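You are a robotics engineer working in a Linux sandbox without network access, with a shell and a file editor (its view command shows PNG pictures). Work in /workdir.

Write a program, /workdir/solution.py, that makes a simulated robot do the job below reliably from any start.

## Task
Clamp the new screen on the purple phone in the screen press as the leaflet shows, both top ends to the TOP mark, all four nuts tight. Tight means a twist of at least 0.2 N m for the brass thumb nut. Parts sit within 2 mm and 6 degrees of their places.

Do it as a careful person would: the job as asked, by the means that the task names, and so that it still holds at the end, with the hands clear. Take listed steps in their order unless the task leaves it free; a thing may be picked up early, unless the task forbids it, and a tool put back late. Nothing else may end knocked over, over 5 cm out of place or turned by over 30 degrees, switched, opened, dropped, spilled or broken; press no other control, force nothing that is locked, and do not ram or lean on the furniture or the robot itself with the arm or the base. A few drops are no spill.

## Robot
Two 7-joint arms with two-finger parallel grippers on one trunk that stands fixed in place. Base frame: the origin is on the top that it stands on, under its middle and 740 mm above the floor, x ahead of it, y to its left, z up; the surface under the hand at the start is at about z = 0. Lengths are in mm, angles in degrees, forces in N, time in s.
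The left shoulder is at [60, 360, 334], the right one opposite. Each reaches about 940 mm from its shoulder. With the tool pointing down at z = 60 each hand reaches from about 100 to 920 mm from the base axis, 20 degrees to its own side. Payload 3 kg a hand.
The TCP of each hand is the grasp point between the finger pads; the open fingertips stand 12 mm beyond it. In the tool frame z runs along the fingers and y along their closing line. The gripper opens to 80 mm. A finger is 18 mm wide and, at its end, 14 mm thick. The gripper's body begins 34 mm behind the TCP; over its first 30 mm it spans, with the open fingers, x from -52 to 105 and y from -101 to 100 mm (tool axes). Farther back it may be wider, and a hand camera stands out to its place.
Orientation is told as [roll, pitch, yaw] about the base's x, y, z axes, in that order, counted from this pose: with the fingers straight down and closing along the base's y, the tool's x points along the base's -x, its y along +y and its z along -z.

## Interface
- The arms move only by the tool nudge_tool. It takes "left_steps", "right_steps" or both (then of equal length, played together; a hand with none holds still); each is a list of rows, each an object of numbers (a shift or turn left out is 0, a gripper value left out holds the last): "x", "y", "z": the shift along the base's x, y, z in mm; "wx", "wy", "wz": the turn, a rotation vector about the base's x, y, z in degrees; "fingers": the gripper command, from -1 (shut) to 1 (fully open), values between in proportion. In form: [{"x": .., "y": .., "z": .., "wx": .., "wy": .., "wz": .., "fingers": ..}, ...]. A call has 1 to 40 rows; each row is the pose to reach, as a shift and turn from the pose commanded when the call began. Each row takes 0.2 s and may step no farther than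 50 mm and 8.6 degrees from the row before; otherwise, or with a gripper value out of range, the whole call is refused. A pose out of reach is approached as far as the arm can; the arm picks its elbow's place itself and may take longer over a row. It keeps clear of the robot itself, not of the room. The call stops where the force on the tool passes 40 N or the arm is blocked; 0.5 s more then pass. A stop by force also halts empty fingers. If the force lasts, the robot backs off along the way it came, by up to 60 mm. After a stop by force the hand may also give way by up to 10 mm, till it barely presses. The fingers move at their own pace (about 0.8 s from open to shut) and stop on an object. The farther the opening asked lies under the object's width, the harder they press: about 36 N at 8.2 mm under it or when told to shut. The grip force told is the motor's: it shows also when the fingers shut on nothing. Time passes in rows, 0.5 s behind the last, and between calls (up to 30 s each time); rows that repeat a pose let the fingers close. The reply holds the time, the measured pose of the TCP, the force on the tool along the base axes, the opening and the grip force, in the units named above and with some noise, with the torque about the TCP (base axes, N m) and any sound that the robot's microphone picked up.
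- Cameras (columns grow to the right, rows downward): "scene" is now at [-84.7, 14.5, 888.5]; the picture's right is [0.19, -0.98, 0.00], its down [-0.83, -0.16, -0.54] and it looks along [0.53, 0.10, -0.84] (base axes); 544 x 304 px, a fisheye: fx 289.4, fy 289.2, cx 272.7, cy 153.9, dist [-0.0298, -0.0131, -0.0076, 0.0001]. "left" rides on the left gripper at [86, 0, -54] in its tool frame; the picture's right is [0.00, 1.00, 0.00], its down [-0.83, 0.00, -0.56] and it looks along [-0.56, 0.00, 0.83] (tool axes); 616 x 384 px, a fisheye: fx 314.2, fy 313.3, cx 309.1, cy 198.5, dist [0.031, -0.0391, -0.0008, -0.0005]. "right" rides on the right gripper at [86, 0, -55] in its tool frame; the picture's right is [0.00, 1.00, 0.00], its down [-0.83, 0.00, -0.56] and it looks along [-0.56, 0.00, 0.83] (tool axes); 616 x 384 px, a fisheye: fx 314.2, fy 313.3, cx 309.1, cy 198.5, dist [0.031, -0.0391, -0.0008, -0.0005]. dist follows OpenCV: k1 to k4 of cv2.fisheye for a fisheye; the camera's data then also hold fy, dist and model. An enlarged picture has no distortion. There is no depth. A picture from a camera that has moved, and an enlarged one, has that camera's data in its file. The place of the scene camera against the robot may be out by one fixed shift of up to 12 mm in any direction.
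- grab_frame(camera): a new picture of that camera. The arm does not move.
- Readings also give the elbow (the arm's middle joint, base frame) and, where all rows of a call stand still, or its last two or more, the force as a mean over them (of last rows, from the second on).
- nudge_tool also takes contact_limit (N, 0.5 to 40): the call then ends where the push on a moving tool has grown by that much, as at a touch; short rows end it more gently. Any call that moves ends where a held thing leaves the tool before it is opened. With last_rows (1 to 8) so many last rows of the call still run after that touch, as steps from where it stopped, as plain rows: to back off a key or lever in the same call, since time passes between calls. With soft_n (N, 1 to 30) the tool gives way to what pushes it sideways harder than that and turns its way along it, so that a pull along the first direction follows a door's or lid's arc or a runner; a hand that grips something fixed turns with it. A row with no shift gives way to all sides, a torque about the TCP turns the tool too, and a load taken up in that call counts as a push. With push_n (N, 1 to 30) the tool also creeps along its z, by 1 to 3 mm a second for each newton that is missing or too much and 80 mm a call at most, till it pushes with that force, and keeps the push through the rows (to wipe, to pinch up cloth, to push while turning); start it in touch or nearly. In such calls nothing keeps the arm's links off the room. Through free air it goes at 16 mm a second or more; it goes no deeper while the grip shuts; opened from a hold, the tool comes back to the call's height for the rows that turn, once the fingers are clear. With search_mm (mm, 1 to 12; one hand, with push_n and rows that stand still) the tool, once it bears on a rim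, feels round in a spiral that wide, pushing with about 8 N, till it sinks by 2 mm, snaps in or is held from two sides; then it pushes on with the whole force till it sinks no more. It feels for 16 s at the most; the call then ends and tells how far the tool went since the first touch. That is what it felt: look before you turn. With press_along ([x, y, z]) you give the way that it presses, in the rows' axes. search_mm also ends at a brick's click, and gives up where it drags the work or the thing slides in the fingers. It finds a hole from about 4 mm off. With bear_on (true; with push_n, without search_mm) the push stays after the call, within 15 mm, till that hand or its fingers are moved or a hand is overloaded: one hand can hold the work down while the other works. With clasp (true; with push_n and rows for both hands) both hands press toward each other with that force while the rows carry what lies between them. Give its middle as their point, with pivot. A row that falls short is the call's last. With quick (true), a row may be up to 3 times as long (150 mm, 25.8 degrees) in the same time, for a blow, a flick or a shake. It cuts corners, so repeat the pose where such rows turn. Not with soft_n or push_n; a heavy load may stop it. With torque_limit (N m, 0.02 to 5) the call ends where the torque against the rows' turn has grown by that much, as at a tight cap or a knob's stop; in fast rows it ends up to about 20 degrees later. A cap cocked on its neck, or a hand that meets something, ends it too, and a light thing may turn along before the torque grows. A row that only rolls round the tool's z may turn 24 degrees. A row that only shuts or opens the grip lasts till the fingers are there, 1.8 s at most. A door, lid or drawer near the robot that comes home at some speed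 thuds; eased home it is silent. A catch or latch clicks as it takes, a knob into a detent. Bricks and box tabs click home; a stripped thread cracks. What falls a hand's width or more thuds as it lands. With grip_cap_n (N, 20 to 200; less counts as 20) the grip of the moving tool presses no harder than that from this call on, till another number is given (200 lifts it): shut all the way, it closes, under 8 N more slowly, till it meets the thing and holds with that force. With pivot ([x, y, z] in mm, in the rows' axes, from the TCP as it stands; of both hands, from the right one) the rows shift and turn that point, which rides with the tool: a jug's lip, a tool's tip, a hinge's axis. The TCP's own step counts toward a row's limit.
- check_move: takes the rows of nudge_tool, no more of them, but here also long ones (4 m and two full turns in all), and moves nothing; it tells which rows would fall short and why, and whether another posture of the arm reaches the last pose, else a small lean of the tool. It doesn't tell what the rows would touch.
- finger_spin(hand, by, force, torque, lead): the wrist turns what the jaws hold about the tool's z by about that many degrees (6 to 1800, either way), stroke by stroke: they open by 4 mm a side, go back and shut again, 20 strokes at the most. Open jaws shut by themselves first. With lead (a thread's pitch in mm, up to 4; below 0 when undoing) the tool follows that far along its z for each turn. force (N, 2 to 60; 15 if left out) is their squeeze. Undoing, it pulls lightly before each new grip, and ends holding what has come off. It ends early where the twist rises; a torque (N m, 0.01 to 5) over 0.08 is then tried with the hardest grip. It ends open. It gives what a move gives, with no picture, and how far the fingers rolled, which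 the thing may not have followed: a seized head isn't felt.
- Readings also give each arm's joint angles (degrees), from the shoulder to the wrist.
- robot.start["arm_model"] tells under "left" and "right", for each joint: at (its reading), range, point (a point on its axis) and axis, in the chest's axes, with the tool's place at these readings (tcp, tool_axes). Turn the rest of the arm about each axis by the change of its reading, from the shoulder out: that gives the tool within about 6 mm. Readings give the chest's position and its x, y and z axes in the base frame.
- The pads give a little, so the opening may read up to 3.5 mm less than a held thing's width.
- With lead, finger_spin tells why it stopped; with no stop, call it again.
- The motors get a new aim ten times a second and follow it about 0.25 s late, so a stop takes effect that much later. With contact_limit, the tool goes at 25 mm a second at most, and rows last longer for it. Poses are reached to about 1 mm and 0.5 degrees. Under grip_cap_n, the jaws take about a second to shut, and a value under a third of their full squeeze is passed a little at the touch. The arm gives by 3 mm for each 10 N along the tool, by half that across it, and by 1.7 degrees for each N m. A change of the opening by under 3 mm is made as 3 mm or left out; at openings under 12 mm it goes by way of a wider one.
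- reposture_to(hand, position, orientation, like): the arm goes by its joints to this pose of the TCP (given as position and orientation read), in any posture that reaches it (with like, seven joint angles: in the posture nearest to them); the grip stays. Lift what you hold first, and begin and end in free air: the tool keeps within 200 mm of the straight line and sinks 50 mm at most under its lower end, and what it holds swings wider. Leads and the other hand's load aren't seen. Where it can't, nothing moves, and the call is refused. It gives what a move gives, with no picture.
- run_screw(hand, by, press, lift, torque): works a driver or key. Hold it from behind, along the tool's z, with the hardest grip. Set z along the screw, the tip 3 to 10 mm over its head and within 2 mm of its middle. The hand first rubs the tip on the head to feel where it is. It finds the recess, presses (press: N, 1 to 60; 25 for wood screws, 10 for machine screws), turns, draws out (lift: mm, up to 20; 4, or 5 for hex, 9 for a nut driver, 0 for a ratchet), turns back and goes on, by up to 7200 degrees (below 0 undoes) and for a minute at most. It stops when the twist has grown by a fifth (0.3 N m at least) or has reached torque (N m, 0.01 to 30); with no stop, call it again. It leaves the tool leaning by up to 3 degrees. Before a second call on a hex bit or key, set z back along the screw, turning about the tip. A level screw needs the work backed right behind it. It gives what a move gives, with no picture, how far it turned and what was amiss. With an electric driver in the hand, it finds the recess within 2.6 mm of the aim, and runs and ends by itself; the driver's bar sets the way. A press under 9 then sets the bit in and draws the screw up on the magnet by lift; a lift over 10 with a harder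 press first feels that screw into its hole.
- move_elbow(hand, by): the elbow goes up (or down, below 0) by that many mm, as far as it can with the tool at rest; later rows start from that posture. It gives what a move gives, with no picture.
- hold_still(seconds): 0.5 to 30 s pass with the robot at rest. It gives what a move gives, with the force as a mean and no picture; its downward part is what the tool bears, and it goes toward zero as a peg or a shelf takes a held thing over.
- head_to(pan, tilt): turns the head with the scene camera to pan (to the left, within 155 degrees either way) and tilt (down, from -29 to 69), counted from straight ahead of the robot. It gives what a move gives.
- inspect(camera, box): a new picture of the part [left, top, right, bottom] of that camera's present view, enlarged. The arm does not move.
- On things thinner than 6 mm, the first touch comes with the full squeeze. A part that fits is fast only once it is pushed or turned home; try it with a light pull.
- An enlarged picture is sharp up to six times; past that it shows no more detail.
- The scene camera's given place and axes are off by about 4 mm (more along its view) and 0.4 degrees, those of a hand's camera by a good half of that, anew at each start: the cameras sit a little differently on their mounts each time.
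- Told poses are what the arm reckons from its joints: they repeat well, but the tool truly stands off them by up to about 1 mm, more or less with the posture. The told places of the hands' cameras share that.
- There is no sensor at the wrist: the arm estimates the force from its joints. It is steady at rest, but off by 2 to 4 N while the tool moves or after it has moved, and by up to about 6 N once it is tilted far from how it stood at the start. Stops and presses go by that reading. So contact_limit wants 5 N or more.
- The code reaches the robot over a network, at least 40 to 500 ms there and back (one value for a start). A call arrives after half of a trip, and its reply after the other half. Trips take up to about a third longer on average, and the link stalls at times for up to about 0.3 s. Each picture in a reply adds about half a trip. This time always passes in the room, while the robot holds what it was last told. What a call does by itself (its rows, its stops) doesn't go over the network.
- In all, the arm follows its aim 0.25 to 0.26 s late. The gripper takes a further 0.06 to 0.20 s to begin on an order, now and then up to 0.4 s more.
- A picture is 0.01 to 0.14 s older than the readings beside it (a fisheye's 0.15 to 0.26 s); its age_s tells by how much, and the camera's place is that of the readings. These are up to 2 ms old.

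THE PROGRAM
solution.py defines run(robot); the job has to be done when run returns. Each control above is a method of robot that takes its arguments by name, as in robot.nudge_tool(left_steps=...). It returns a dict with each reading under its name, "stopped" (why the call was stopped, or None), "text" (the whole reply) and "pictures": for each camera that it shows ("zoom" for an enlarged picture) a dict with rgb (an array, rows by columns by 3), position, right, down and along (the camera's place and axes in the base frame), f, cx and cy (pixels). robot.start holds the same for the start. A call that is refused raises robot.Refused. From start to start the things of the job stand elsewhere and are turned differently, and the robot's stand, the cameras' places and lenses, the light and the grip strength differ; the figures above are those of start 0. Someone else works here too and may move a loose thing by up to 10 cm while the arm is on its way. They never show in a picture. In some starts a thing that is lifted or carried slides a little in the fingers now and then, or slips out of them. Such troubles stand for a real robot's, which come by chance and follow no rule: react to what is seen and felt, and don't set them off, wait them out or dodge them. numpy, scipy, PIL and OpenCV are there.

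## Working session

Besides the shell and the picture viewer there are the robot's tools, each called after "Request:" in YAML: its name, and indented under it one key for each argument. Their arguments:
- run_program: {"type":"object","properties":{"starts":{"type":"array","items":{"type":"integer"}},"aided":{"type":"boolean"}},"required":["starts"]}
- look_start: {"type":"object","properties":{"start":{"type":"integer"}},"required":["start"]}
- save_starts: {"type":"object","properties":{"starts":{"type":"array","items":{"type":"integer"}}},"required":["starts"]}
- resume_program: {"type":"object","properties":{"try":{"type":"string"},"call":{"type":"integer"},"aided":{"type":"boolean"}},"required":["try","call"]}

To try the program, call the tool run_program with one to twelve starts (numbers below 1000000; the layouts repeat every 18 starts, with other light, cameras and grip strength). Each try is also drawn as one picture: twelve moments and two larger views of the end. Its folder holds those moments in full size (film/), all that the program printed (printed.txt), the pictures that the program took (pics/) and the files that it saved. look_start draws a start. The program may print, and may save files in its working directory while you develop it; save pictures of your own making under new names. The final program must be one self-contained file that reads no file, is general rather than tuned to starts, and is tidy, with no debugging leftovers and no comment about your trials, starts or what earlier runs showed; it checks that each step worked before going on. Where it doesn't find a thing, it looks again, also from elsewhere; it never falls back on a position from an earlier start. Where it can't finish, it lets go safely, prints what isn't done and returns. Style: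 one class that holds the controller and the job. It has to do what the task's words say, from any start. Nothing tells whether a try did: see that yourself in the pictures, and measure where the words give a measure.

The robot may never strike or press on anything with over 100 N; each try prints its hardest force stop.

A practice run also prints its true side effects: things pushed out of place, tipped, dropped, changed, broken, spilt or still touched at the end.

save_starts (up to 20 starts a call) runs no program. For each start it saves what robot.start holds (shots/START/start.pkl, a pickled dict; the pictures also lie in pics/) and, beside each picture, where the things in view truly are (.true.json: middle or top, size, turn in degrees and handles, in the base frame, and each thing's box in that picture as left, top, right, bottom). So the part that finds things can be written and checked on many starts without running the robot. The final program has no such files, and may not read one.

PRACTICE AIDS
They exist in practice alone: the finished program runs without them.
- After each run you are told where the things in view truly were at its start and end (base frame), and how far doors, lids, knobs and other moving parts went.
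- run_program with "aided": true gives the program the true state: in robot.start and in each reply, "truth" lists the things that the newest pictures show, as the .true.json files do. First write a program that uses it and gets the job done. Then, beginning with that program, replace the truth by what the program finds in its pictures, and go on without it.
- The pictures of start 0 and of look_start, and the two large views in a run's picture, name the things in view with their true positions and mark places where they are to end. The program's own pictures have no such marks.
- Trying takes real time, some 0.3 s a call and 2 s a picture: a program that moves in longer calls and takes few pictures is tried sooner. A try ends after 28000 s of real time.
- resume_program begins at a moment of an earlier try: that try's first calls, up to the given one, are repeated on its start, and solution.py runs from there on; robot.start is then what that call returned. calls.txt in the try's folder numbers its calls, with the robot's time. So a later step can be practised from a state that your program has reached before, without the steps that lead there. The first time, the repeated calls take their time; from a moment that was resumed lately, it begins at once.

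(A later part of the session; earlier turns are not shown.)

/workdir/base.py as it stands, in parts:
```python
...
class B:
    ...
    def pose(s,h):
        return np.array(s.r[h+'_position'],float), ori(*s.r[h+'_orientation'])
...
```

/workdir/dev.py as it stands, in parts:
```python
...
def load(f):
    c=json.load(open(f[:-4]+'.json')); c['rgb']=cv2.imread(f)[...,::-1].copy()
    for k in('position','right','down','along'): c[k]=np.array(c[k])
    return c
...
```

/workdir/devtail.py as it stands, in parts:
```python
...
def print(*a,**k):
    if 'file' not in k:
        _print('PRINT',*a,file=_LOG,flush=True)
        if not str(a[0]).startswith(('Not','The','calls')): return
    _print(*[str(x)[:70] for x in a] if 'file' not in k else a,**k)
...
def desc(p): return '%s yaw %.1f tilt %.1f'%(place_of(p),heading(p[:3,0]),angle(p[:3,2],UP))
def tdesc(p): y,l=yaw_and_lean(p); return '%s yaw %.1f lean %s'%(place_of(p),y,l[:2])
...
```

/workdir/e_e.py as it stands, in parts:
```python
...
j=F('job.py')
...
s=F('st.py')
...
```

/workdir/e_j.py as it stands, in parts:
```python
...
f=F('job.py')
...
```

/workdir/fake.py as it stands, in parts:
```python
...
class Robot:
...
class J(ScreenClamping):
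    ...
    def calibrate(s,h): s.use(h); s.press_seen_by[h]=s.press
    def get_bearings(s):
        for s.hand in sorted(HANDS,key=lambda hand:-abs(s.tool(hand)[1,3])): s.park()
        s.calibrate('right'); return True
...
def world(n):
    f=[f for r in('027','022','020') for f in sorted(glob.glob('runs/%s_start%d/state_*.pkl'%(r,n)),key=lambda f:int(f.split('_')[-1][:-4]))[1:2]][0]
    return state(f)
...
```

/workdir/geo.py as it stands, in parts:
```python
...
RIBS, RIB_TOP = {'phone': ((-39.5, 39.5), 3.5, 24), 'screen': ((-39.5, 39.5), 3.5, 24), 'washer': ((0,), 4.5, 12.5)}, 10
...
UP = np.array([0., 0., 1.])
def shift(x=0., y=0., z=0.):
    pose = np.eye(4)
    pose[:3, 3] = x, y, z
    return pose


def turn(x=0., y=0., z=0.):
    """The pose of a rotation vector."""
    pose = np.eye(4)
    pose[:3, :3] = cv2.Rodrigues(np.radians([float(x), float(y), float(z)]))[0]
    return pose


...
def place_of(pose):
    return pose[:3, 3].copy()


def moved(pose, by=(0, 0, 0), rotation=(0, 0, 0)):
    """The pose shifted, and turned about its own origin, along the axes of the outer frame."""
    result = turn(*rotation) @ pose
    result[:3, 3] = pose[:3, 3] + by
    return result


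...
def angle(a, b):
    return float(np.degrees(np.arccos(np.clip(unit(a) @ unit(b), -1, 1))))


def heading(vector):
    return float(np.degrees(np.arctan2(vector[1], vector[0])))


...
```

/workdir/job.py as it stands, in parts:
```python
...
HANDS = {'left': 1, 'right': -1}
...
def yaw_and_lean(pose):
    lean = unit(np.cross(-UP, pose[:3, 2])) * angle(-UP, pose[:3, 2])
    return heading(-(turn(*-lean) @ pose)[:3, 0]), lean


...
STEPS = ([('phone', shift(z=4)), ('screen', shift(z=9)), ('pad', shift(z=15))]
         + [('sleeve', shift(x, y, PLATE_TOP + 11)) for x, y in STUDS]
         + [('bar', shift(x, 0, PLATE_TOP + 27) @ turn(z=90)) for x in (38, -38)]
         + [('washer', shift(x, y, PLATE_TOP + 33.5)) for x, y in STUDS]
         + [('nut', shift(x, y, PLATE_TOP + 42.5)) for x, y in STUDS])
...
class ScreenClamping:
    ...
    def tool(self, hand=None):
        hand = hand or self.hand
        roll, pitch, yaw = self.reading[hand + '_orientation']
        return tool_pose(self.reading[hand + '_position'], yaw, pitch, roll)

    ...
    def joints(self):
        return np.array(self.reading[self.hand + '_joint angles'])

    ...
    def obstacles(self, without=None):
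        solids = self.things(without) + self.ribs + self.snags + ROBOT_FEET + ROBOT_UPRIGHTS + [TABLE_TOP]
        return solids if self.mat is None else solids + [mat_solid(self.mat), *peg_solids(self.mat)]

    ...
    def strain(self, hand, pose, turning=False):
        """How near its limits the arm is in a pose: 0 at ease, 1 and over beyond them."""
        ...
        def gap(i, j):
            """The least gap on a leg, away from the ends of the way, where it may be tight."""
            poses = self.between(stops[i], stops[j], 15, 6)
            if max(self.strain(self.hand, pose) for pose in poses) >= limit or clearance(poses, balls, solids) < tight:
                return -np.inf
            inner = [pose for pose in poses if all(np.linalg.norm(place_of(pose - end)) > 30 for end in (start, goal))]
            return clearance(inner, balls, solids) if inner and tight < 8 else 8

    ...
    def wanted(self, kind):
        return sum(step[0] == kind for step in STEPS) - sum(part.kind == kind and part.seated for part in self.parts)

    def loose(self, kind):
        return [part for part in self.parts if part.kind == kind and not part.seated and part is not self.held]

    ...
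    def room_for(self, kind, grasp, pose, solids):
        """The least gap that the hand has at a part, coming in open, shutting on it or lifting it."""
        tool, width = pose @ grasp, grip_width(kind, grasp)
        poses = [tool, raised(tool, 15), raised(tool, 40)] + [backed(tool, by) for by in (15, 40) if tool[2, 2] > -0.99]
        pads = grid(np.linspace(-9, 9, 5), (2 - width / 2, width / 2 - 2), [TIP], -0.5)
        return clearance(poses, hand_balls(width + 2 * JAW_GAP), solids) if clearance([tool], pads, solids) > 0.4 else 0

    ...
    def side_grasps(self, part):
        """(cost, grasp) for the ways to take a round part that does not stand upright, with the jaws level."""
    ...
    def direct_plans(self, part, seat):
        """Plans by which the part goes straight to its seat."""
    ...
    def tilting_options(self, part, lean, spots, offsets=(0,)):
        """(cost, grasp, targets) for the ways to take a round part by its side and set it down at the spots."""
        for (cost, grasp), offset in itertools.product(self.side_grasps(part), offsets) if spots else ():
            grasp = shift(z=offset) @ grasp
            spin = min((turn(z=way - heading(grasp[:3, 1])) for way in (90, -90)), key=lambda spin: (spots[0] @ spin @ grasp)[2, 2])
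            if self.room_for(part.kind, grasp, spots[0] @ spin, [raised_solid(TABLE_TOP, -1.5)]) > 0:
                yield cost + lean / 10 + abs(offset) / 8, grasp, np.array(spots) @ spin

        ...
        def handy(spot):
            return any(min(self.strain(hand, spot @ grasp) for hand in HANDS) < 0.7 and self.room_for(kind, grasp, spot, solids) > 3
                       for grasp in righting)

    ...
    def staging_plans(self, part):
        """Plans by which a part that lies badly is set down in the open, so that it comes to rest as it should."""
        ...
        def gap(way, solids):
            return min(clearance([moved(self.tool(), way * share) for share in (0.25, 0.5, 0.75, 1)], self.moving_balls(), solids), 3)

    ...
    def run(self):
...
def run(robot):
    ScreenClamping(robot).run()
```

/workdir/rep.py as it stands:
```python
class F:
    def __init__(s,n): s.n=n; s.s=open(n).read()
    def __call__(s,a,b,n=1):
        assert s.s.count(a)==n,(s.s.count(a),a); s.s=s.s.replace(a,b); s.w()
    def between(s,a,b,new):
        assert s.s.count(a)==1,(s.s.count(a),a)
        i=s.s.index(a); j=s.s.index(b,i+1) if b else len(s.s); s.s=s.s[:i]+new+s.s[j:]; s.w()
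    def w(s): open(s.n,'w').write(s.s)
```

```bash
cd /workdir && python - <<'EOF'
from rep import *
F('job.py')("heading((down - 0.1, abs(aside)))","heading((max(down - 0.1, 0.1), abs(aside)))")
EOF
(OMP_NUM_THREADS=1 timeout 560 python fake.py 1 0 12 14 15 16 17 0 1 2 3 > f1.out 2>&1 &); OMP_NUM_THREADS=1 timeout 560 python fake.py 1 0 4 5 6 7 8 9 10 11 13 > f2.out 2>&1; sleep 15; cat f1.out f2.out
```

```text
12 {'check': 119, 'nudge': 231, 'direct': 17, 'repose': 17} {'q3': 48, 'q5': 37, 'ely': 412, 'post': -95, 'wz': -221} 40s {}
14 {'check': 187, 'nudge': 268, 'repose': 22, 'direct': 17, 'stage': 3} {'q3': 58, 'q5': 70, 'ely': 413, 'post': -104, 'wz': -185} 57s {}
15 {'check': 116, 'nudge': 223, 'direct': 17, 'repose': 16} {'q3': 49, 'q5': 41, 'ely': 465, 'post': -127, 'wz': -224} 33s {}
16 {'check': 130, 'nudge': 236, 'direct': 17, 'repose': 31, 'stage': 1} {'q3': 52, 'q5': 72, 'ely': 438, 'post': -127, 'wz': -208} 57s {}
17 {'check': 126, 'nudge': 240, 'direct': 17, 'repose': 22, 'stage': 1} {'q3': 65, 'q5': 37, 'ely': 402, 'post': -88, 'wz': -215} 42s {}
0 {'check': 121, 'nudge': 223, 'direct': 17, 'repose': 10} {'q3': 49, 'q5': 32, 'ely': 437, 'post': -132, 'wz': -222} 33s {}
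1 {'check': 116, 'nudge': 225, 'direct': 17, 'repose': 14} {'q3': 48, 'q5': 34, 'ely': 407, 'post': -97, 'wz': -222} 34s {}
2 {'check': 125, 'nudge': 238, 'direct': 17, 'repose': 23, 'stage': 1} {'q3': 58, 'q5': 37, 'ely': 459, 'post': -100, 'wz': -196} 46s {}
4 {'check': 117, 'nudge': 228, 'direct': 17, 'repose': 17} {'q3': 53, 'q5': 38, 'ely': 447, 'post': -86, 'wz': -224} 39s {}
5 {'check': 121, 'nudge': 233, 'repose': 13, 'direct': 17, 'stage': 1} {'q3': 50, 'q5': 44, 'ely': 438, 'post': -114, 'wz': -201} 40s {}
6 {'check': 114, 'nudge': 219, 'direct': 17, 'repose': 8} {'q3': 43, 'q5': 41, 'ely': 458, 'post': -110, 'wz': -221} 29s {}
7 {'check': 116, 'nudge': 223, 'repose': 15, 'direct': 17} {'q3': 58, 'q5': 43, 'ely': 420, 'post': -135, 'wz': -222} 32s {}
8 {'check': 115, 'nudge': 220, 'direct': 17, 'repose': 8} {'q3': 51, 'q5': 41, 'ely': 414, 'post': -147, 'wz': -221} 33s {}
9 {'check': 142, 'nudge': 238, 'direct': 17, 'repose': 19, 'stage': 1} {'q3': 56, 'q5': 46, 'ely': 452, 'post': -143, 'wz': -208} 39s {'the arm fell short': 2}
10 {'check': 126, 'nudge': 236, 'direct': 17, 'repose': 13, 'stage': 1} {'q3': 49, 'q5': 40, 'ely': 438, 'post': -127, 'wz': -223} 34s {}
11 {'check': 122, 'nudge': 238, 'direct': 17, 'repose': 17, 'stage': 1} {'q3': 80, 'q5': 38, 'ely': 461, 'post': -88, 'wz': -222} 45s {}
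13 {'check': 135, 'nudge': 235, 'direct': 17, 'repose': 10, 'stage': 1} {'q3': 41, 'q5': 31, 'ely': 412, 'post': -126, 'wz': -188} 44s {}
```

```bash
cd /workdir && (OMP_NUM_THREADS=1 timeout 560 python fake.py 1 0.5 0 1 2 3 4 5 6 7 8 > f1.out 2>&1 &); cat > t57.py <<'EOF'
import sys,traceback
from fake import *
import fake
n=int(sys.argv[3]); fake.PDROP=float(sys.argv[2]); fake.LOG=[]; fake.rng=np.random.default_rng(int(sys.argv[1])*100+n)
r=Robot(n); r.width=lambda:0; j=J(r); w=world(n)
for k in('press','mat','leaflet','parts','ribs'): setattr(j,k,getattr(w,k))
for kind in('sleeve','washer','nut','bar'):
    while len(j.loose(kind))<j.wanted(kind): p=SimpleNamespace(**vars(j.loose(kind)[0])); p.pose=moved(p.pose,(0,-35*len(j.loose(kind)),0)); j.parts.append(p)
for p in j.parts:
    if p.kind in RIBS: j.laid_out[p.kind]=p.pose
def pr(t):
    if isinstance(t,Exception) and str(t)!='drop':
        print(t,[f.name for f in traceback.extract_tb(t.__traceback__)][1:],j.hand,desc(j.tool()),np.round(j.joints()),'aim',desc(j.aim[j.hand]))
    else: print(t,fake.LOG[-1:])
job.print=pr
_p=J.pick
def pick(s,plan):
    if len(sys.argv)>4 and plan.part.kind==sys.argv[4]: print('  pick',plan.hand,plan.direct,'%.1f'%plan.cost,desc(plan.part.pose),'lean',np.round(yaw_and_lean(plan.part.pose@plan.grasp)[1][:2]),'->',desc(plan.target))
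    _p(s,plan)
J.pick=pick
j.run()
EOF
OMP_NUM_THREADS=1 python t57.py 1 0 9; python -c "
import pickle;s=pickle.load(open('/workdir/shots/9/start.pkl','rb'));print(s['arm_model']['left']['range'],s['arm_model']['right']['range'])"
```

```text
the arm fell short ['fill', 'install', 'fetch', 'examine', 'look_at', 'try_travel', 'play'] right [ 327.28 -204.61  143.8 ] yaw -0.2 tilt 177.2 [  40.  -19.  -13.  174.  -11.   23. -142.] aim [ 303.73 -215.46  128.  ] yaw -0.0 tilt 180.0
the arm fell short ['fill', 'install', 'fetch', 'examine', 'look_at', 'try_travel', 'play'] right [ 309.2  -197.28  104.97] yaw 136.0 tilt 161.1 [ 49.  -4. -15. 162. -11.  40.  88.] aim [ 332.75 -186.43  120.76] yaw 135.0 tilt 160.0
The screen is clamped and all four nuts are tight. []
[[-164.0, 164.0], [-99.0, 99.0], [-164.0, 164.0], [6.0, 174.0], [-164.0, 164.0], [-33.0, 179.0], [-209.0, 119.0]] [[-164.0, 164.0], [-99.0, 99.0], [-164.0, 164.0], [6.0, 174.0], [-164.0, 164.0], [-33.0, 179.0], [-209.0, 119.0]]
```

```bash
cd /workdir && OMP_NUM_THREADS=1 timeout 570 python fake.py 1 0.5 9 10 11 12 13 14 15 16 17 > f2.out 2>&1; cat f1.out f2.out
```

```text
0 {'check': 162, 'nudge': 273, 'direct': 18, 'repose': 72, 'drop': 1, 'stage': 4} {'q3': 76, 'q5': 73, 'ely': 464, 'post': -104, 'wz': -182} 66s {'there is no free way for the right hand': 3}
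1 {'check': 150, 'nudge': 315, 'direct': 19, 'repose': 15, 'drop': 2, 'drag': 11} {'q3': 48, 'q5': 84, 'ely': 407, 'post': -90, 'wz': -222} 106s {}
2 {'check': 212, 'nudge': 371, 'direct': 26, 'repose': 32, 'drop': 7, 'stage': 6} {'q3': 53, 'q5': 41, 'ely': 463, 'post': -88, 'wz': -155} 103s {'the nut is not seen to sit in its place': 2}
Traceback (most recent call last):
  File "/workdir/fake.py", line 91, in <module>
    j.run()
    ~~~~~^^
  File "/workdir/job.py", line 1166, in run
    while agenda and self.persist(*agenda[0][1:]):
                     ~~~~~~~~~~~~^^^^^^^^^^^^^^^^
  File "/workdir/job.py", line 1152, in persist
    if action(*arguments):
       ~~~~~~^^^^^^^^^^^^
  File "/workdir/job.py", line 1077, in fill
    self.install(*next(step for step in STEPS if not self.is_taken(step[1])))
    ~~~~~~~~~~~~^^^^^^^^^^^^^^^^^^^^^^^^^^^^^^^^^^^^^^^^^^^^^^^^^^^^^^^^^^^^^
  File "/workdir/job.py", line 1058, in install
    plan = self.fetch(kind, seat)
  File "/workdir/job.py", line 1047, in fetch
    self.pick(plan)
    ~~~~~~~~~^^^^^^
  File "/workdir/fake.py", line 47, in pick
    def pick(s,plan): s.plan=plan; s.robot.n['direct' if plan.direct else 'stage']+=1; s.robot.width=lambda:grip_width(plan.part.kind,plan.grasp)-1; super().pick(plan)
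                                                                                                                                                     ~~~~~~~~~~~~^^^^^^
  File "/workdir/job.py", line 802, in pick
    out = moved(pose, self.way_out())
                      ~~~~~~~~~~~~^^
  File "/workdir/job.py", line 811, in way_out
    ways = [30 * (turn(z=yaw) @ turn(y=lean))[:3, 2] for lean in (25, 45, 65) for yaw in range(0, 360, 30)] * (gap(30 * UP, over) < 1)
           ~~~~~~~~~~~~~~~~~~~~~~~~~~~~~~~~~~~~~~~~~~~~~~~~~~~~~~~~~~~~~~~~~~~~~~~~~~~~~~~~~~~~~~~~~~~~~~~~~^~~~~~~~~~~~~~~~~~~~~~~~~~
TypeError: can't multiply sequence by non-int of type 'numpy.bool'
9 {'check': 142, 'nudge': 238, 'direct': 17, 'repose': 19, 'stage': 1} {'q3': 56, 'q5': 46, 'ely': 452, 'post': -143, 'wz': -208} 42s {'the arm fell short': 2}
10 {'check': 266, 'nudge': 466, 'direct': 23, 'repose': 13, 'drop': 5, 'stage': 22} {'q3': 66, 'q5': 53, 'ely': 458, 'post': -88, 'wz': -159} 206s {'the nut is not seen to sit in its place': 2, 'Not done: fit the nut (1), tighten the nut (': 1} drop nut [458.08 -18.38  16.  ] yaw -110.7 tilt 90.0
11 {'check': 308, 'nudge': 475, 'direct': 30, 'repose': 54, 'drop': 12, 'stage': 11} {'q3': 73, 'q5': 52, 'ely': 461, 'post': -81, 'wz': -146} 170s {'the nut is not seen to sit in its place': 1}
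```

```bash
cd /workdir && grep -nE "[])] \* (\(|int|bool|near|\w+\.)" geo.py vis.py job.py | grep -E "\] \*|\) \* \(kind|\) \* int|\) \* bool" | cut -c1-220
```

```text
geo.py:132:    sight = points[:, None] + unit(eye - points)[:, None] * np.r_[2:30:1.5, 30:130:3][:, None]
geo.py:144:    reach = half[0] * np.hypot(*along[:2]) + half[2] * along[2] if kind in ROUND else half @ along
vis.py:25:    return local[..., :2] * scale[..., None] * camera.focus + camera.centre
vis.py:126:        edges += [circle(NUT_HUB, -top, 20, -1, 0)] * (kind == 'nut')
vis.py:161:    normals = along[:, ::-1] * (-1, 1)
vis.py:271:    outward = (np.roll(outline, -1, 0) - np.roll(outline, 1, 0))[:, ::-1] * (0.7, -0.7)
vis.py:382:        sizes = stats[1:, cv2.CC_STAT_AREA] * (stats[1:, cv2.CC_STAT_AREA] < 4 * area)
vis.py:406:    rest = 90 * round(tilt / 90) * (kind in ('sleeve', 'nut'))
job.py:279:        beside = np.linalg.norm((apply(pose, (0, 0, -250)) - self.shoulder[hand] * (1, -1, 1))[:2])  # from the other shoulder
job.py:302:        for way in (-25, 25) * int(free):
job.py:496:            bed = [box((-59, 59), (-26, 26), (-1, 0), 0, self.press)] * (kind in ('screen', 'washer'))
job.py:497:            carriers = press_solids(self.press)[:1] + self.seated_solids(COLOUR[kind]) * int(near)
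job.py:657:            corner = 9 * np.sin(np.radians(abs(pitch))) * (kind != 'washer' or rank > 0)  # beside a rib it may hang lower
job.py:695:                    inside = distance(mat_solid(self.mat), balls[:, :3] * (1, 1, 0) + UP * 1.5) < 0
job.py:698:                        used += [spot] * (not used or used[-1] is not spot)
job.py:744:        offsets = (0,) if kind in ROUND else (0, 22, -22, 44, -44) + (58, -58) * (kind == 'bar')
job.py:765:        for pose, above in [(pick, hover(plan)[0])] * (not self.held) + [(put, raised(put, 70))]:
job.py:811:        ways = [30 * (turn(z=yaw) @ turn(y=lean))[:3, 2] for lean in (25, 45, 65) for yaw in range(0, 360, 30)] * (gap(30 * UP, over) < 1)
job.py:880:        for model in ['press'] + ['loaded press'] * (not self.wanted('bar')):
job.py:944:                goal = moved(goal, -np.sign(rise) * 1.1 * target[:3, 0] * (attempt % 2 == 0))
job.py:981:        excess = HANDS[self.hand] * (self.joints()[6] + 45)
job.py:1088:        height = before[2, 3] * (before[2, 3] > 1.5)
job.py:1168:        for action in [self.recover] * bool(agenda) + [self.park]:
```

```bash
cd /workdir && cat geo.py
```

```text
"""Clamps a new screen on the phone in the screen press, in the order of the leaflet.

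Lengths are in mm and angles in degrees. A pose is a 4x4 matrix. A solid is a prism with rounded
corners: (pose, half sizes, corner radius). A part's own frame lies at its middle, x along its length
(toward its top end) and z up. The press's frame lies on the middle of its bed, x toward the TOP mark.
"""
import contextlib
import functools
import heapq
import itertools
from types import SimpleNamespace

import cv2
import numpy as np
from scipy.optimize import least_squares, linprog
from scipy.spatial.transform import Rotation

# ---------------------------------------------------------------------------------------- dimensions

# Length, width, height and corner radius.
SIZE = {'phone': (132, 64, 8, 9), 'screen': (132, 64, 2, 9), 'pad': (116, 50, 10, 4), 'bar': (128, 22, 10, 0),
        'sleeve': (14, 14, 22, 7), 'washer': (20, 20, 3, 10), 'nut': (26, 26, 15, 13), 'squeezed pad': (116, 48, 10, 4)}
BORE = {'sleeve': 3.5, 'washer': 3.3, 'nut': 3.3, 'bar': 3.5}
# The middle and the half sizes of the phone's battery, board and chip, and of the screen's label.
MARKINGS = {'phone': [((-11.7, 0), 35, 25), ((43, 0), 14, 25), ((43, -9), 8, 11)], 'screen': [((48, 0), 7, 15)]}
ROUND = ('sleeve', 'washer', 'nut')
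NUT_HEAD, NUT_HUB, THREAD_RUN, PITCH, TORQUE = 10, 6.5, 6.3, 1, 0.3
MAT_TOP, BED_TOP, PLATE_TOP, GUIDE_TOP, STUD_TOP = 3, 16.5, -1.5, 12, 43
STUDS = ((38, -52), (-38, 52), (-38, -52), (38, 52))
PEGS, PEG_TOP = [(x, 130) for x in (-90, -30, 30, 90)] + [(x, 115) for x in (150, 202, 254, 306)], 12
# The ribs on which the flat parts are laid out: their places along the part, and their half sizes.
RIBS, RIB_TOP = {'phone': ((-39.5, 39.5), 3.5, 24), 'screen': ((-39.5, 39.5), 3.5, 24), 'washer': ((0,), 4.5, 12.5)}, 10
LEAFLET_WIDTH, LEAFLET_SLOPE = 420, 57

# ------------------------------------------------------------------------------------------ geometry

UP = np.array([0., 0., 1.])


def shift(x=0., y=0., z=0.):
    pose = np.eye(4)
    pose[:3, 3] = x, y, z
    return pose


def turn(x=0., y=0., z=0.):
    """The pose of a rotation vector."""
    pose = np.eye(4)
    pose[:3, :3] = cv2.Rodrigues(np.radians([float(x), float(y), float(z)]))[0]
    return pose


def pose_of(place, axes):
    pose = shift(*place)
    pose[:3, :3] = Rotation.from_matrix(np.transpose(axes)).as_matrix()
    return pose


def inverse(pose):
    result = np.eye(4)
    result[:3, :3] = pose[:3, :3].T
    result[:3, 3] = -pose[:3, 3] @ pose[:3, :3]
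    return result


def apply(pose, points):
    return np.asarray(points, float) @ pose[:3, :3].T + pose[:3, 3]


def place_of(pose):
    return pose[:3, 3].copy()


def moved(pose, by=(0, 0, 0), rotation=(0, 0, 0)):
    """The pose shifted, and turned about its own origin, along the axes of the outer frame."""
    result = turn(*rotation) @ pose
    result[:3, 3] = pose[:3, 3] + by
    return result


def rotation_between(start, end):
    return Rotation.from_matrix(end[:3, :3] @ start[:3, :3].T).as_rotvec(degrees=True)


def unit(vectors):
    vectors = np.asarray(vectors, float)
    return vectors / np.maximum(np.linalg.norm(vectors, axis=-1, keepdims=True), 1e-9)


def angle(a, b):
    return float(np.degrees(np.arccos(np.clip(unit(a) @ unit(b), -1, 1))))


def heading(vector):
    return float(np.degrees(np.arctan2(vector[1], vector[0])))


def wrap(degrees):
    return (degrees + 180) % 360 - 180


def box(xs, ys, zs, radius=0, pose=np.eye(4)):
    """The solid that spans three ranges in the frame of pose."""
    ranges = np.array([xs, ys, zs], float)
    return pose @ shift(*ranges.mean(1)), np.abs(ranges[:, 1] - ranges[:, 0]) / 2, radius


def part_solid(kind, pose):
    return pose, np.array(SIZE[kind][:3]) / 2, SIZE[kind][3]


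def distance(solid, points):
    """Signed distance of points from a solid."""
    pose, half, radius = solid
    over = np.abs((points - pose[:3, 3]) @ pose[:3, :3]) - half
    x, y, z = over[..., 0] + radius, over[..., 1] + radius, over[..., 2]
    side = np.hypot(np.maximum(x, 0), np.maximum(y, 0)) + np.minimum(np.maximum(x, y), 0) - radius
    return np.hypot(np.maximum(side, 0), np.maximum(z, 0)) + np.minimum(np.maximum(side, z), 0)


def extent(solid):
    """The half sizes of the upright box round a solid."""
    return np.abs(solid[0][:3, :3]) @ solid[1]


def top_of(solid):
    return solid[0][2, 3] + extent(solid)[2]


def hidden(points, eye, solids):
    """Which points a solid hides from the eye."""
    sight = points[:, None] + unit(eye - points)[:, None] * np.r_[2:30:1.5, 30:130:3][:, None]
    low, high = sight.min((0, 1), initial=np.inf), sight.max((0, 1), initial=-np.inf)
    result = np.zeros(len(points), bool)
    for solid in solids:
        if (np.abs(place_of(solid[0]) - np.clip(place_of(solid[0]), low, high)) < extent(solid)).all():
            result |= (distance(solid, sight) < 0).any(1)
    return result


def height_span(kind, pose):
    """The lowest and the highest z of a part."""
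    half, along = np.array(SIZE[kind][:3]) / 2, np.abs(pose[2, :3])
    reach = half[0] * np.hypot(*along[:2]) + half[2] * along[2] if kind in ROUND else half @ along
    return pose[2, 3] - reach, pose[2, 3] + reach


def grid(xs, ys, zs, radius):
    return np.array(list(itertools.product(xs, ys, zs, [radius])), float)


def part_balls(kind, pose):
    length, width, height, _ = SIZE[kind]
    radius = min(height / 2, 5)
    balls = grid(*[np.linspace(radius - s / 2, s / 2 - radius, int(s / 8) + 2) for s in (length, width, height)], radius)
    return np.c_[apply(pose, balls[:, :3]), balls[:, 3]]


def clearance(poses, balls, solids):
    """The least gap between the balls, at any of the poses, and the solids."""
    points = np.concatenate([apply(pose, balls[:, :3]) for pose in poses])
    radii, gap = np.tile(balls[:, 3], len(poses)), 15.
    for solid in solids:
        near = (np.abs(points - place_of(solid[0])) < extent(solid) + 40).all(1)
        if near.any():
            gap = min(gap, (distance(solid, points[near]) - radii[near]).min())
    return gap


def settled(kind, pose, solids):
    """A flat part as it would lie on the solids that are under it."""
    half = np.array(SIZE[kind][:3]) / 2
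    spots = apply(pose, list(itertools.product(*[np.linspace(1 - s, s - 1, int(s)) for s in half[:2]], [0])))
    spots = spots[distance(part_solid(kind, pose), spots) < -0.9]
    heights = np.zeros(len(spots))
    for solid in solids:
        under = (distance(solid, spots * (1, 1, 0) + UP * solid[0][2, 3]) < 0) & (spots[:, 2] + 8 > top_of(solid))
        heights = np.maximum(heights, under * top_of(solid))
    height, *slope = linprog((1, 0, 0), -np.c_[np.ones(len(spots)), spots[:, :2] - pose[:2, 3]], -heights, bounds=(None, None)).x
    normal = unit(UP - np.r_[slope, 0])
    return moved(pose, UP * (height + half[2] / normal[2] - pose[2, 3]), np.degrees(np.cross(pose[:3, 2], normal)))


def press_solids(pose):
    solids = [box((-95, 95), (-67.5, 67.5), (-BED_TOP, PLATE_TOP), 5, pose)]
    for x, y in STUDS:
        i, j = np.sign(x), np.sign(y)
        solids += [box((x - 3, x + 3), (y - 3, y + 3), (0, STUD_TOP), 3, pose),
                   box((66.3 * i, 71.3 * i), (20.5 * j, 37.3 * j), (0, GUIDE_TOP), 0, pose),
                   box((54.5 * i, 71.3 * i), (32.3 * j, 37.3 * j), (0, GUIDE_TOP), 0, pose)]
    return solids


def mat_solid(press):
    return box((-335, 335), (-100, 178), (-BED_TOP, MAT_TOP - BED_TOP), 5, press)


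def peg_solids(press):
    return [box((x - 3, x + 3), (y - 3, y + 3), (-BED_TOP, PEG_TOP - BED_TOP), 3, press) for x, y in PEGS]


def leaflet_solid(pose):
    return box((-4, 8), (-LEAFLET_WIDTH / 2, LEAFLET_WIDTH / 2), (0, 315), 0, pose @ turn(y=90 - LEAFLET_SLOPE))


def levelled(pose):
    return shift(*pose[:3, 3]) @ turn(z=heading(pose[:3, 0]))


# The foot and the bracket of the post that carries the head, and the feet of the arms; then what stands on them.
ROBOT_FEET = [box((-52, 52), (-52, 52), (0, 55), 52), box((-95, 78), (-33, 33), (75, 125)),
              *[box((-95, 150), (y - 110, y + 110), (0, 50), 50) for y in (-360, 360)]]
POST = box((-95, 35), (-38, 38), (0, 700))
ROBOT_UPRIGHTS = [POST, *[box((-20, 140), (y - 80, y + 80), (0, 420), 80) for y in (-360, 360)]]
```

```bash
cd /workdir && python - <<'EOF'
from rep import *
F('job.py')("""        ways = [30 * (turn(z=yaw) @ turn(y=lean))[:3, 2] for lean in (25, 45, 65) for yaw in range(0, 360, 30)] * (gap(30 * UP, over) < 1)
        return max([30 * UP, *ways], key""","""        leans = (25, 45, 65) if gap(30 * UP, over) < 1 else ()
        ways = [30 * (turn(z=yaw) @ turn(y=lean))[:3, 2] for lean in leans for yaw in range(0, 360, 30)]
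        return max([30 * UP, *ways], key""")
F('job.py')("except (RuntimeError, self.robot.Refused) as trouble","except (RuntimeError, ValueError, self.robot.Refused) as trouble")
EOF
(OMP_NUM_THREADS=1 timeout 500 python t57.py 1 0.5 1 nut > f1.out 2>&1 &) ; OMP_NUM_THREADS=1 timeout 500 python t57.py 1 0.5 10 nut 2>&1 | cut -c1-190| tail -36; cut -c1-190 f1.out
```

```text
  pick left True 0.3 [472.83  67.62  10.5 ] yaw -63.3 tilt 0.0 lean [-0. -0.] -> [261.75 -53.4   57.5 ] yaw -60.0 tilt 0.0
drop ['drop nut [ 272.34 -160.42   16.  ] yaw 123.4 tilt 90.0']
  pick left True 1.3 [ 498.99 -260.85    7.5 ] yaw -60.3 tilt 0.0 lean [-0.  0.] -> [261.75 -53.4   57.5 ] yaw -60.0 tilt 0.0
  pick left True 5.8 [ 272.34 -160.42   16.  ] yaw 123.4 tilt 90.0 lean [-25. -16.] -> [365.69  22.69  57.5 ] yaw 150.0 tilt 0.0
the nut is not seen to sit in its place ['fill', 'install'] left [365.69  22.69 142.5 ] yaw 150.0 tilt 180.0 [ 33.   4.  14. 146.  -2.  30.  19.] aim [365.69  22.69 142.5 ] yaw 150.0 tilt 18
  pick left True 0.0 [365.69  22.69  66.81] yaw 150.0 tilt 0.0 lean [ 0. -0.] -> [365.69  22.69  57.5 ] yaw 150.0 tilt 0.0
drop ['drop nut [ 458.52 -111.82   16.  ] yaw -30.6 tilt 90.0']
  pick left False 7.1 [ 213.34 -317.86    7.5 ] yaw 134.7 tilt 0.0 lean [-4. 15.] -> [ 358.85 -165.32   10.5 ] yaw 120.0 tilt 0.0
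  pick left True 0.3 [ 358.85 -165.32   10.5 ] yaw 153.6 tilt 0.0 lean [-0.  0.] -> [365.69  22.69  57.5 ] yaw 150.0 tilt 0.0
drop ['drop nut [458.08 -18.38  16.  ] yaw -110.7 tilt 90.0']
  pick right True 6.5 [458.08 -18.38  16.  ] yaw -110.7 tilt 90.0 lean [24. -9.] -> [365.69  22.69  57.5 ] yaw -90.0 tilt 0.0
the nut is not seen to sit in its place ['fill', 'install'] right [365.69  22.69 142.5 ] yaw -90.0 tilt 180.0 [-16.  23.  65. 138. -35.  38. -14.] aim [365.69  22.69 142.5 ] yaw -90.0 tilt 1
  pick right True 0.0 [365.69  22.69  66.72] yaw -90.0 tilt 0.0 lean [-0.  0.] -> [365.69  22.69  57.5 ] yaw -90.0 tilt 0.0
  pick right False 7.9 [ 271.51 -214.95   10.5 ] yaw -101.2 tilt 180.0 lean [ 6. 29.] -> [448.59 134.76  16.6 ] yaw -150.0 tilt 95.0
  pick right True 6.4 [448.59 134.76  16.  ] yaw -60.0 tilt 90.0 lean [16.  9.] -> [261.69  22.6   57.5 ] yaw -90.0 tilt 0.0
  pick right False 10.5 [ 458.52 -111.82   16.  ] yaw -30.6 tilt 90.0 lean [1. 2.] -> [373.59 134.7   16.  ] yaw -30.0 tilt 90.0
  pick right False 10.5 [373.59 134.7   16.  ] yaw -30.0 tilt 90.0 lean [1. 2.] -> [448.59 134.76  16.  ] yaw -30.0 tilt 90.0
  pick right False 10.5 [448.59 134.76  16.  ] yaw -30.0 tilt 90.0 lean [1. 2.] -> [373.59 134.7   16.  ] yaw -30.0 tilt 90.0
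  pick right False 10.5 [373.59 134.7   16.  ] yaw -30.0 tilt 90.0 lean [1. 2.] -> [448.59 134.76  16.  ] yaw -30.0 tilt 90.0
  pick right False 10.5 [448.59 134.76  16.  ] yaw -30.0 tilt 90.0 lean [1. 2.] -> [373.59 134.7   16.  ] yaw -30.0 tilt 90.0
  pick right False 10.5 [373.59 134.7   16.  ] yaw -30.0 tilt 90.0 lean [1. 2.] -> [448.59 134.76  16.  ] yaw -30.0 tilt 90.0
  pick right False 10.5 [448.59 134.76  16.  ] yaw -30.0 tilt 90.0 lean [1. 2.] -> [373.59 134.7   16.  ] yaw -30.0 tilt 90.0
  pick right False 10.5 [373.59 134.7   16.  ] yaw -30.0 tilt 90.0 lean [1. 2.] -> [448.59 134.76  16.  ] yaw -30.0 tilt 90.0
  pick right False 10.5 [448.59 134.76  16.  ] yaw -30.0 tilt 90.0 lean [1. 2.] -> [373.59 134.7   16.  ] yaw -30.0 tilt 90.0
  pick right False 10.5 [373.59 134.7   16.  ] yaw -30.0 tilt 90.0 lean [-1. -2.] -> [448.59 134.76  16.  ] yaw -30.0 tilt 90.0
  pick right False 10.5 [448.59 134.76  16.  ] yaw -30.0 tilt 90.0 lean [1. 2.] -> [373.59 134.7   16.  ] yaw -30.0 tilt 90.0
  pick right False 10.5 [373.59 134.7   16.  ] yaw -30.0 tilt 90.0 lean [1. 2.] -> [448.59 134.76  16.  ] yaw -30.0 tilt 90.0
  pick right False 10.5 [448.59 134.76  16.  ] yaw -30.0 tilt 90.0 lean [1. 2.] -> [373.59 134.7   16.  ] yaw -30.0 tilt 90.0
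  pick right False 10.5 [373.59 134.7   16.  ] yaw -30.0 tilt 90.0 lean [1. 2.] -> [448.59 134.76  16.  ] yaw -30.0 tilt 90.0
  pick right False 10.5 [448.59 134.76  16.  ] yaw -30.0 tilt 90.0 lean [1. 2.] -> [373.59 134.7   16.  ] yaw -30.0 tilt 90.0
  pick right False 10.5 [373.59 134.7   16.  ] yaw -30.0 tilt 90.0 lean [-1. -2.] -> [448.59 134.76  16.  ] yaw -30.0 tilt 90.0
  pick right False 10.5 [448.59 134.76  16.  ] yaw -30.0 tilt 90.0 lean [1. 2.] -> [373.59 134.7   16.  ] yaw -30.0 tilt 90.0
  pick right False 10.5 [373.59 134.7   16.  ] yaw -30.0 tilt 90.0 lean [1. 2.] -> [448.59 134.76  16.  ] yaw -30.0 tilt 90.0
  pick right False 10.5 [448.59 134.76  16.  ] yaw -30.0 tilt 90.0 lean [1. 2.] -> [373.59 134.7   16.  ] yaw -30.0 tilt 90.0
  pick right False 10.5 [373.59 134.7   16.  ] yaw -30.0 tilt 90.0 lean [1. 2.] -> [448.59 134.76  16.  ] yaw -30.0 tilt 90.0
Not done: fit the nut (1), tighten the nut (4) ['drop nut [458.08 -18.38  16.  ] yaw -110.7 tilt 90.0']
  pick left True 0.3 [ 376.51 -152.59   10.5 ] yaw -119.0 tilt 0.0 lean [0. 0.] -> [ 211.01 -103.45   57.5 ] yaw -119.9 tilt 0.0
  pick right True 0.4 [ 411.61 -413.08    7.5 ] yaw -88.3 tilt 0.0 lean [0. 0.] -> [314.89 -27.29  57.5 ] yaw -89.9 tilt 0.0
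drop ['drop nut [ 327.42 -199.69   10.5 ] yaw 11.1 tilt 0.0']
  pick right True 0.7 [ 327.42 -199.69   10.5 ] yaw 11.1 tilt 0.0 lean [0. 0.] -> [314.89 -27.29  57.5 ] yaw 30.1 tilt 0.0
  pick left True 0.3 [ 350.61 -309.18   10.5 ] yaw 157.1 tilt 0.0 lean [0. 0.] -> [210.89 -27.45  57.5 ] yaw 150.1 tilt 0.0
  pick left True 1.1 [ 443.18 -259.16    7.5 ] yaw -3.0 tilt 0.0 lean [-0. -0.] -> [ 315.01 -103.29   57.5 ] yaw 0.1 tilt 0.0
drop ['drop nut [413.88 -52.2   16.  ] yaw 88.2 tilt 90.0']
  pick left True 9.3 [403.26 -10.25  16.  ] yaw 88.2 tilt 90.0 lean [-26.   1.] -> [ 315.01 -103.29   57.5 ] yaw 90.1 tilt 0.0
The screen is clamped and all four nuts are tight. ['drop nut [413.88 -52.2   16.  ] yaw 88.2 tilt 90.0']
```

```bash
cd /workdir && cat > t58.py <<'EOF'
import sys
from fake import *
import fake
n=int(sys.argv[1]); fake.PDROP=0; fake.LOG=[]; fake.rng=np.random.default_rng(0)
r=Robot(n); r.width=lambda:0; j=J(r); w=world(n)
for k in('press','mat','leaflet','parts','ribs'): setattr(j,k,getattr(w,k))
j.get_bearings(); j.calibrate('left')
p=[p for p in j.parts if p.kind=='nut'][0]
j.parts=[p]
for kind,seat in STEPS[:-1]: j.parts.append(SimpleNamespace(kind=kind,pose=j.press@seat,score=1,seated=True,camera=None))
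kind,seat=STEPS[-1]
print('seat',place_of(j.press@seat))
for yaw in range(0,360,30):
    p.pose=shift(448.6,134.8,16)@turn(z=yaw)@turn(y=90)
    t=time.process_time()
    d=[(pl.hand,round(float(pl.cost),1),np.round(yaw_and_lean(p.pose@pl.grasp)[1][:2]),np.round(yaw_and_lean(pl.target@pl.grasp)[1][:2])) for pl in itertools.islice(j.direct_plans(p,seat),1)]
    s=[(pl.hand,round(float(pl.cost),1),np.round(yaw_and_lean(p.pose@pl.grasp)[1][:2]),round(angle(pl.target[:3,2],UP))) for pl in itertools.islice(j.staging_plans(p),1)]
    print(yaw,d,s,'%.1fs'%(time.process_time()-t))
EOF
OMP_NUM_THREADS=1 python t58.py 10
```

```text
seat [365.75 -53.31  57.5 ]
0 [] [('left', 10.5, array([-0., -2.]), 90)] 3.6s
30 [] [('left', 10.5, array([-1.,  2.]), 90)] 3.5s
60 [('left', 7.2, array([-16.,   9.]), array([72.,  0.]))] [('left', 10.5, array([-2.,  1.]), 90)] 3.0s
90 [('left', 6.6, array([-18.,   0.]), array([72.,  0.]))] [('left', 10.5, array([-2.,  0.]), 90)] 3.1s
120 [('right', 5.5, array([-43., -25.]), array([-0., 40.]))] [('right', 10.2, array([-43., -25.]), 20)] 6.4s
150 [('left', 5.5, array([-25., -43.]), array([-0., 40.]))] [('left', 10.1, array([-25., -43.]), 20)] 10.5s
180 [('left', 6.2, array([ -0., -18.]), array([72.,  0.]))] [('left', 10.5, array([ 0., -2.]), 90)] 6.4s
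210 [('left', 6.6, array([  9., -16.]), array([72.,  0.]))] [('left', 10.5, array([-1.,  2.]), 90)] 5.2s
240 [] [('left', 10.5, array([-2.,  1.]), 90)] 3.5s
270 [('right', 9.9, array([30., -0.]), array([30., 52.]))] [('left', 10.5, array([-2.,  0.]), 90)] 3.8s
300 [] [('left', 10.5, array([-2., -1.]), 90)] 3.0s
330 [] [('left', 10.5, array([-1., -2.]), 90)] 3.4s
```

```bash
cd /workdir && python - <<'EOF'
from rep import *
F('job.py')("self.room_for(kind, grasp, spot, solids) > 3\n","self.room_for(kind, grasp, spot, solids) > 0.9\n")
F('job.py')("""        options += [(cost + 5, *rest) for cost, *rest in self.tilting_options(part, 0, spots, (0, 4, -4) if kind == 'sleeve' else (0,))]
""","""        detour = 15 if handy(pose) else 5
        options += [(cost + detour, *rest) for cost, *rest in self.tilting_options(part, 0, spots, (0, 4, -4) if kind == 'sleeve' else (0,))]
""")
F('job.py')("options.append((5 + abs(pitch) / 30","options.append((detour + abs(pitch) / 30")
EOF
OMP_NUM_THREADS=1 python t58.py 10 > f2.out & cat > t59.py <<'EOF'
import sys
from fake import *
import fake
n=int(sys.argv[1]); fake.PDROP=0; fake.LOG=[]; fake.rng=np.random.default_rng(0)
r=Robot(n); r.width=lambda:0; j=J(r); w=world(n)
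for k in('press','mat','leaflet','parts','ribs'): setattr(j,k,getattr(w,k))
j.get_bearings(); j.calibrate('left')
p=[p for p in j.parts if p.kind=='nut'][0]
j.parts=[p]
for kind,seat in STEPS[:-1]: j.parts.append(SimpleNamespace(kind=kind,pose=j.press@seat,score=1,seated=True,camera=None))
kind,seat=STEPS[-1]
print('seat',place_of(j.press@seat),desc(j.leaflet),desc(j.press))
p.pose=shift(413.88,-52.2,16)@turn(z=88.2)@turn(y=90)
S=j.obstacles(p)
for c,g in j.side_grasps(p):
    t=p.pose@g
    if c<1 and round(angle(t[:3,2],-UP))%8==2:
        w=[round(float(j.room_for('nut',g,p.pose,[s])),1) for s in S]
        print(tdesc(t),[round(float(j.strain(h,t)),1) for h in HANDS],min(w),np.round(place_of(S[int(np.argmin(w))][0])))
EOF
OMP_NUM_THREADS=1 python t59.py 1; wait; cat f2.out
```

```text
seat [ 315.01 -103.29   57.5 ] [483.04 -68.12   0.58] yaw 0.8 tilt 0.4 [262.95 -65.37  16.5 ] yaw -89.9 tilt 0.0
[413.77 -55.77  19.  ] yaw 88.2 lean [49.98 -1.57] [1.2, 1.2] -23.5 [ 300.    0. -100.]
[413.78 -55.23  19.36] yaw 88.2 lean [41.98 -1.32] [1.3, 1.2] -10.8 [ 315. -103.   48.]
[413.81 -54.51  19.43] yaw 88.2 lean [33.98 -1.07] [1.3, 1.1] -8.5 [570. -66. 132.]
[413.83 -53.76  19.2 ] yaw 88.2 lean [25.99 -0.82] [1.3, 1.0] -6.0 [570. -66. 132.]
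[413.85 -53.13  18.85] yaw 88.2 lean [17.99 -0.57] [1.3, 0.8] -3.8 [570. -66. 132.]
[413.86 -52.72  18.95] yaw 88.2 lean [10.   -0.31] [1.4, 0.4] -7.9 [315. -27.  58.]
[413.88 -52.3   19.  ] yaw 88.2 lean [ 2.   -0.06] [1.4, 0.0] -11.3 [315. -27.  58.]
[413.88 -52.1   19.  ] yaw 88.2 lean [-2.    0.06] [1.4, 0.0] -12.3 [315. -27.  58.]
[413.9  -51.68  18.95] yaw 88.2 lean [-10.     0.31] [1.5, 0.0] -10.6 [315. -27.  58.]
[413.91 -51.27  18.85] yaw 88.2 lean [-17.99   0.57] [1.4, 0.0] -8.4 [315. -27.  58.]
[413.93 -50.64  19.2 ] yaw 88.2 lean [-25.99   0.82] [1.4, 0.0] -9.3 [315. -27.  58.]
[413.95 -49.89  19.43] yaw 88.2 lean [-33.98   1.07] [1.3, 0.0] -11.0 [315. -27.  58.]
[413.98 -49.17  19.36] yaw 88.2 lean [-41.98   1.32] [1.3, 0.0] -10.7 [570. -66. 132.]
[413.99 -48.63  19.  ] yaw 88.2 lean [-49.98   1.57] [1.2, 0.0] -13.8 [570. -66. 132.]
[413.99 -48.63  19.  ] yaw -91.8 lean [-49.98   1.57] [1.2, 1.3] -23.5 [ 300.    0. -100.]
[413.98 -49.17  19.36] yaw -91.8 lean [-41.98   1.32] [1.1, 1.3] -10.7 [570. -66. 132.]
[413.95 -49.89  19.43] yaw -91.8 lean [-33.98   1.07] [1.1, 1.3] -11.0 [315. -27.  58.]
[413.93 -50.64  19.2 ] yaw -91.8 lean [-25.99   0.82] [1.0, 1.4] -9.3 [315. -27.  58.]
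[413.91 -51.27  18.85] yaw -91.8 lean [-17.99   0.57] [0.8, 1.4] -8.4 [315. -27.  58.]
[413.9  -51.68  18.95] yaw -91.8 lean [-10.     0.31] [0.3, 1.4] -10.6 [315. -27.  58.]
[413.88 -52.1   19.  ] yaw -91.8 lean [-2.    0.06] [0.0, 1.4] -12.3 [315. -27.  58.]
[413.88 -52.3   19.  ] yaw -91.8 lean [ 2.   -0.06] [0.0, 1.4] -11.3 [315. -27.  58.]
[413.86 -52.72  18.95] yaw -91.8 lean [10.   -0.31] [0.0, 1.4] -7.9 [315. -27.  58.]
[413.85 -53.13  18.85] yaw -91.8 lean [17.99 -0.57] [0.0, 1.3] -3.8 [570. -66. 132.]
[413.83 -53.76  19.2 ] yaw -91.8 lean [25.99 -0.82] [0.0, 1.2] -6.0 [570. -66. 132.]
[413.81 -54.51  19.43] yaw -91.8 lean [33.98 -1.07] [0.0, 1.2] -8.5 [570. -66. 132.]
[413.78 -55.23  19.36] yaw -91.8 lean [41.98 -1.32] [0.0, 1.2] -10.8 [ 315. -103.   48.]
[413.77 -55.77  19.  ] yaw -91.8 lean [49.98 -1.57] [0.0, 1.2] -11.3 [ 263. -103.   42.]
seat [365.75 -53.31  57.5 ]
0 [] [('left', 10.5, array([-0., -2.]), 90)] 3.0s
30 [] [('left', 10.5, array([-1.,  2.]), 90)] 2.8s
60 [('left', 7.2, array([-16.,   9.]), array([72.,  0.]))] [('left', 10.5, array([ 2., -1.]), 90)] 2.5s
90 [('left', 6.6, array([-18.,   0.]), array([72.,  0.]))] [('left', 10.5, array([ 2., -0.]), 90)] 2.4s
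120 [('right', 5.5, array([-43., -25.]), array([-0., 40.]))] [('right', 10.2, array([-43., -25.]), 20)] 5.9s
150 [('left', 5.5, array([-25., -43.]), array([-0., 40.]))] [('left', 10.1, array([-25., -43.]), 20)] 10.1s
180 [('left', 6.2, array([ -0., -18.]), array([72.,  0.]))] [('left', 10.5, array([0., 2.]), 90)] 5.7s
210 [('left', 6.6, array([  9., -16.]), array([72.,  0.]))] [('left', 10.5, array([-1.,  2.]), 90)] 4.5s
240 [] [('left', 10.5, array([-2.,  1.]), 90)] 3.1s
270 [('right', 9.9, array([30., -0.]), array([30., 52.]))] [('left', 10.5, array([-2.,  0.]), 90)] 3.7s
300 [] [('left', 10.5, array([-2., -1.]), 90)] 2.8s
330 [] [('left', 10.5, array([-1., -2.]), 90)] 3.1s
```

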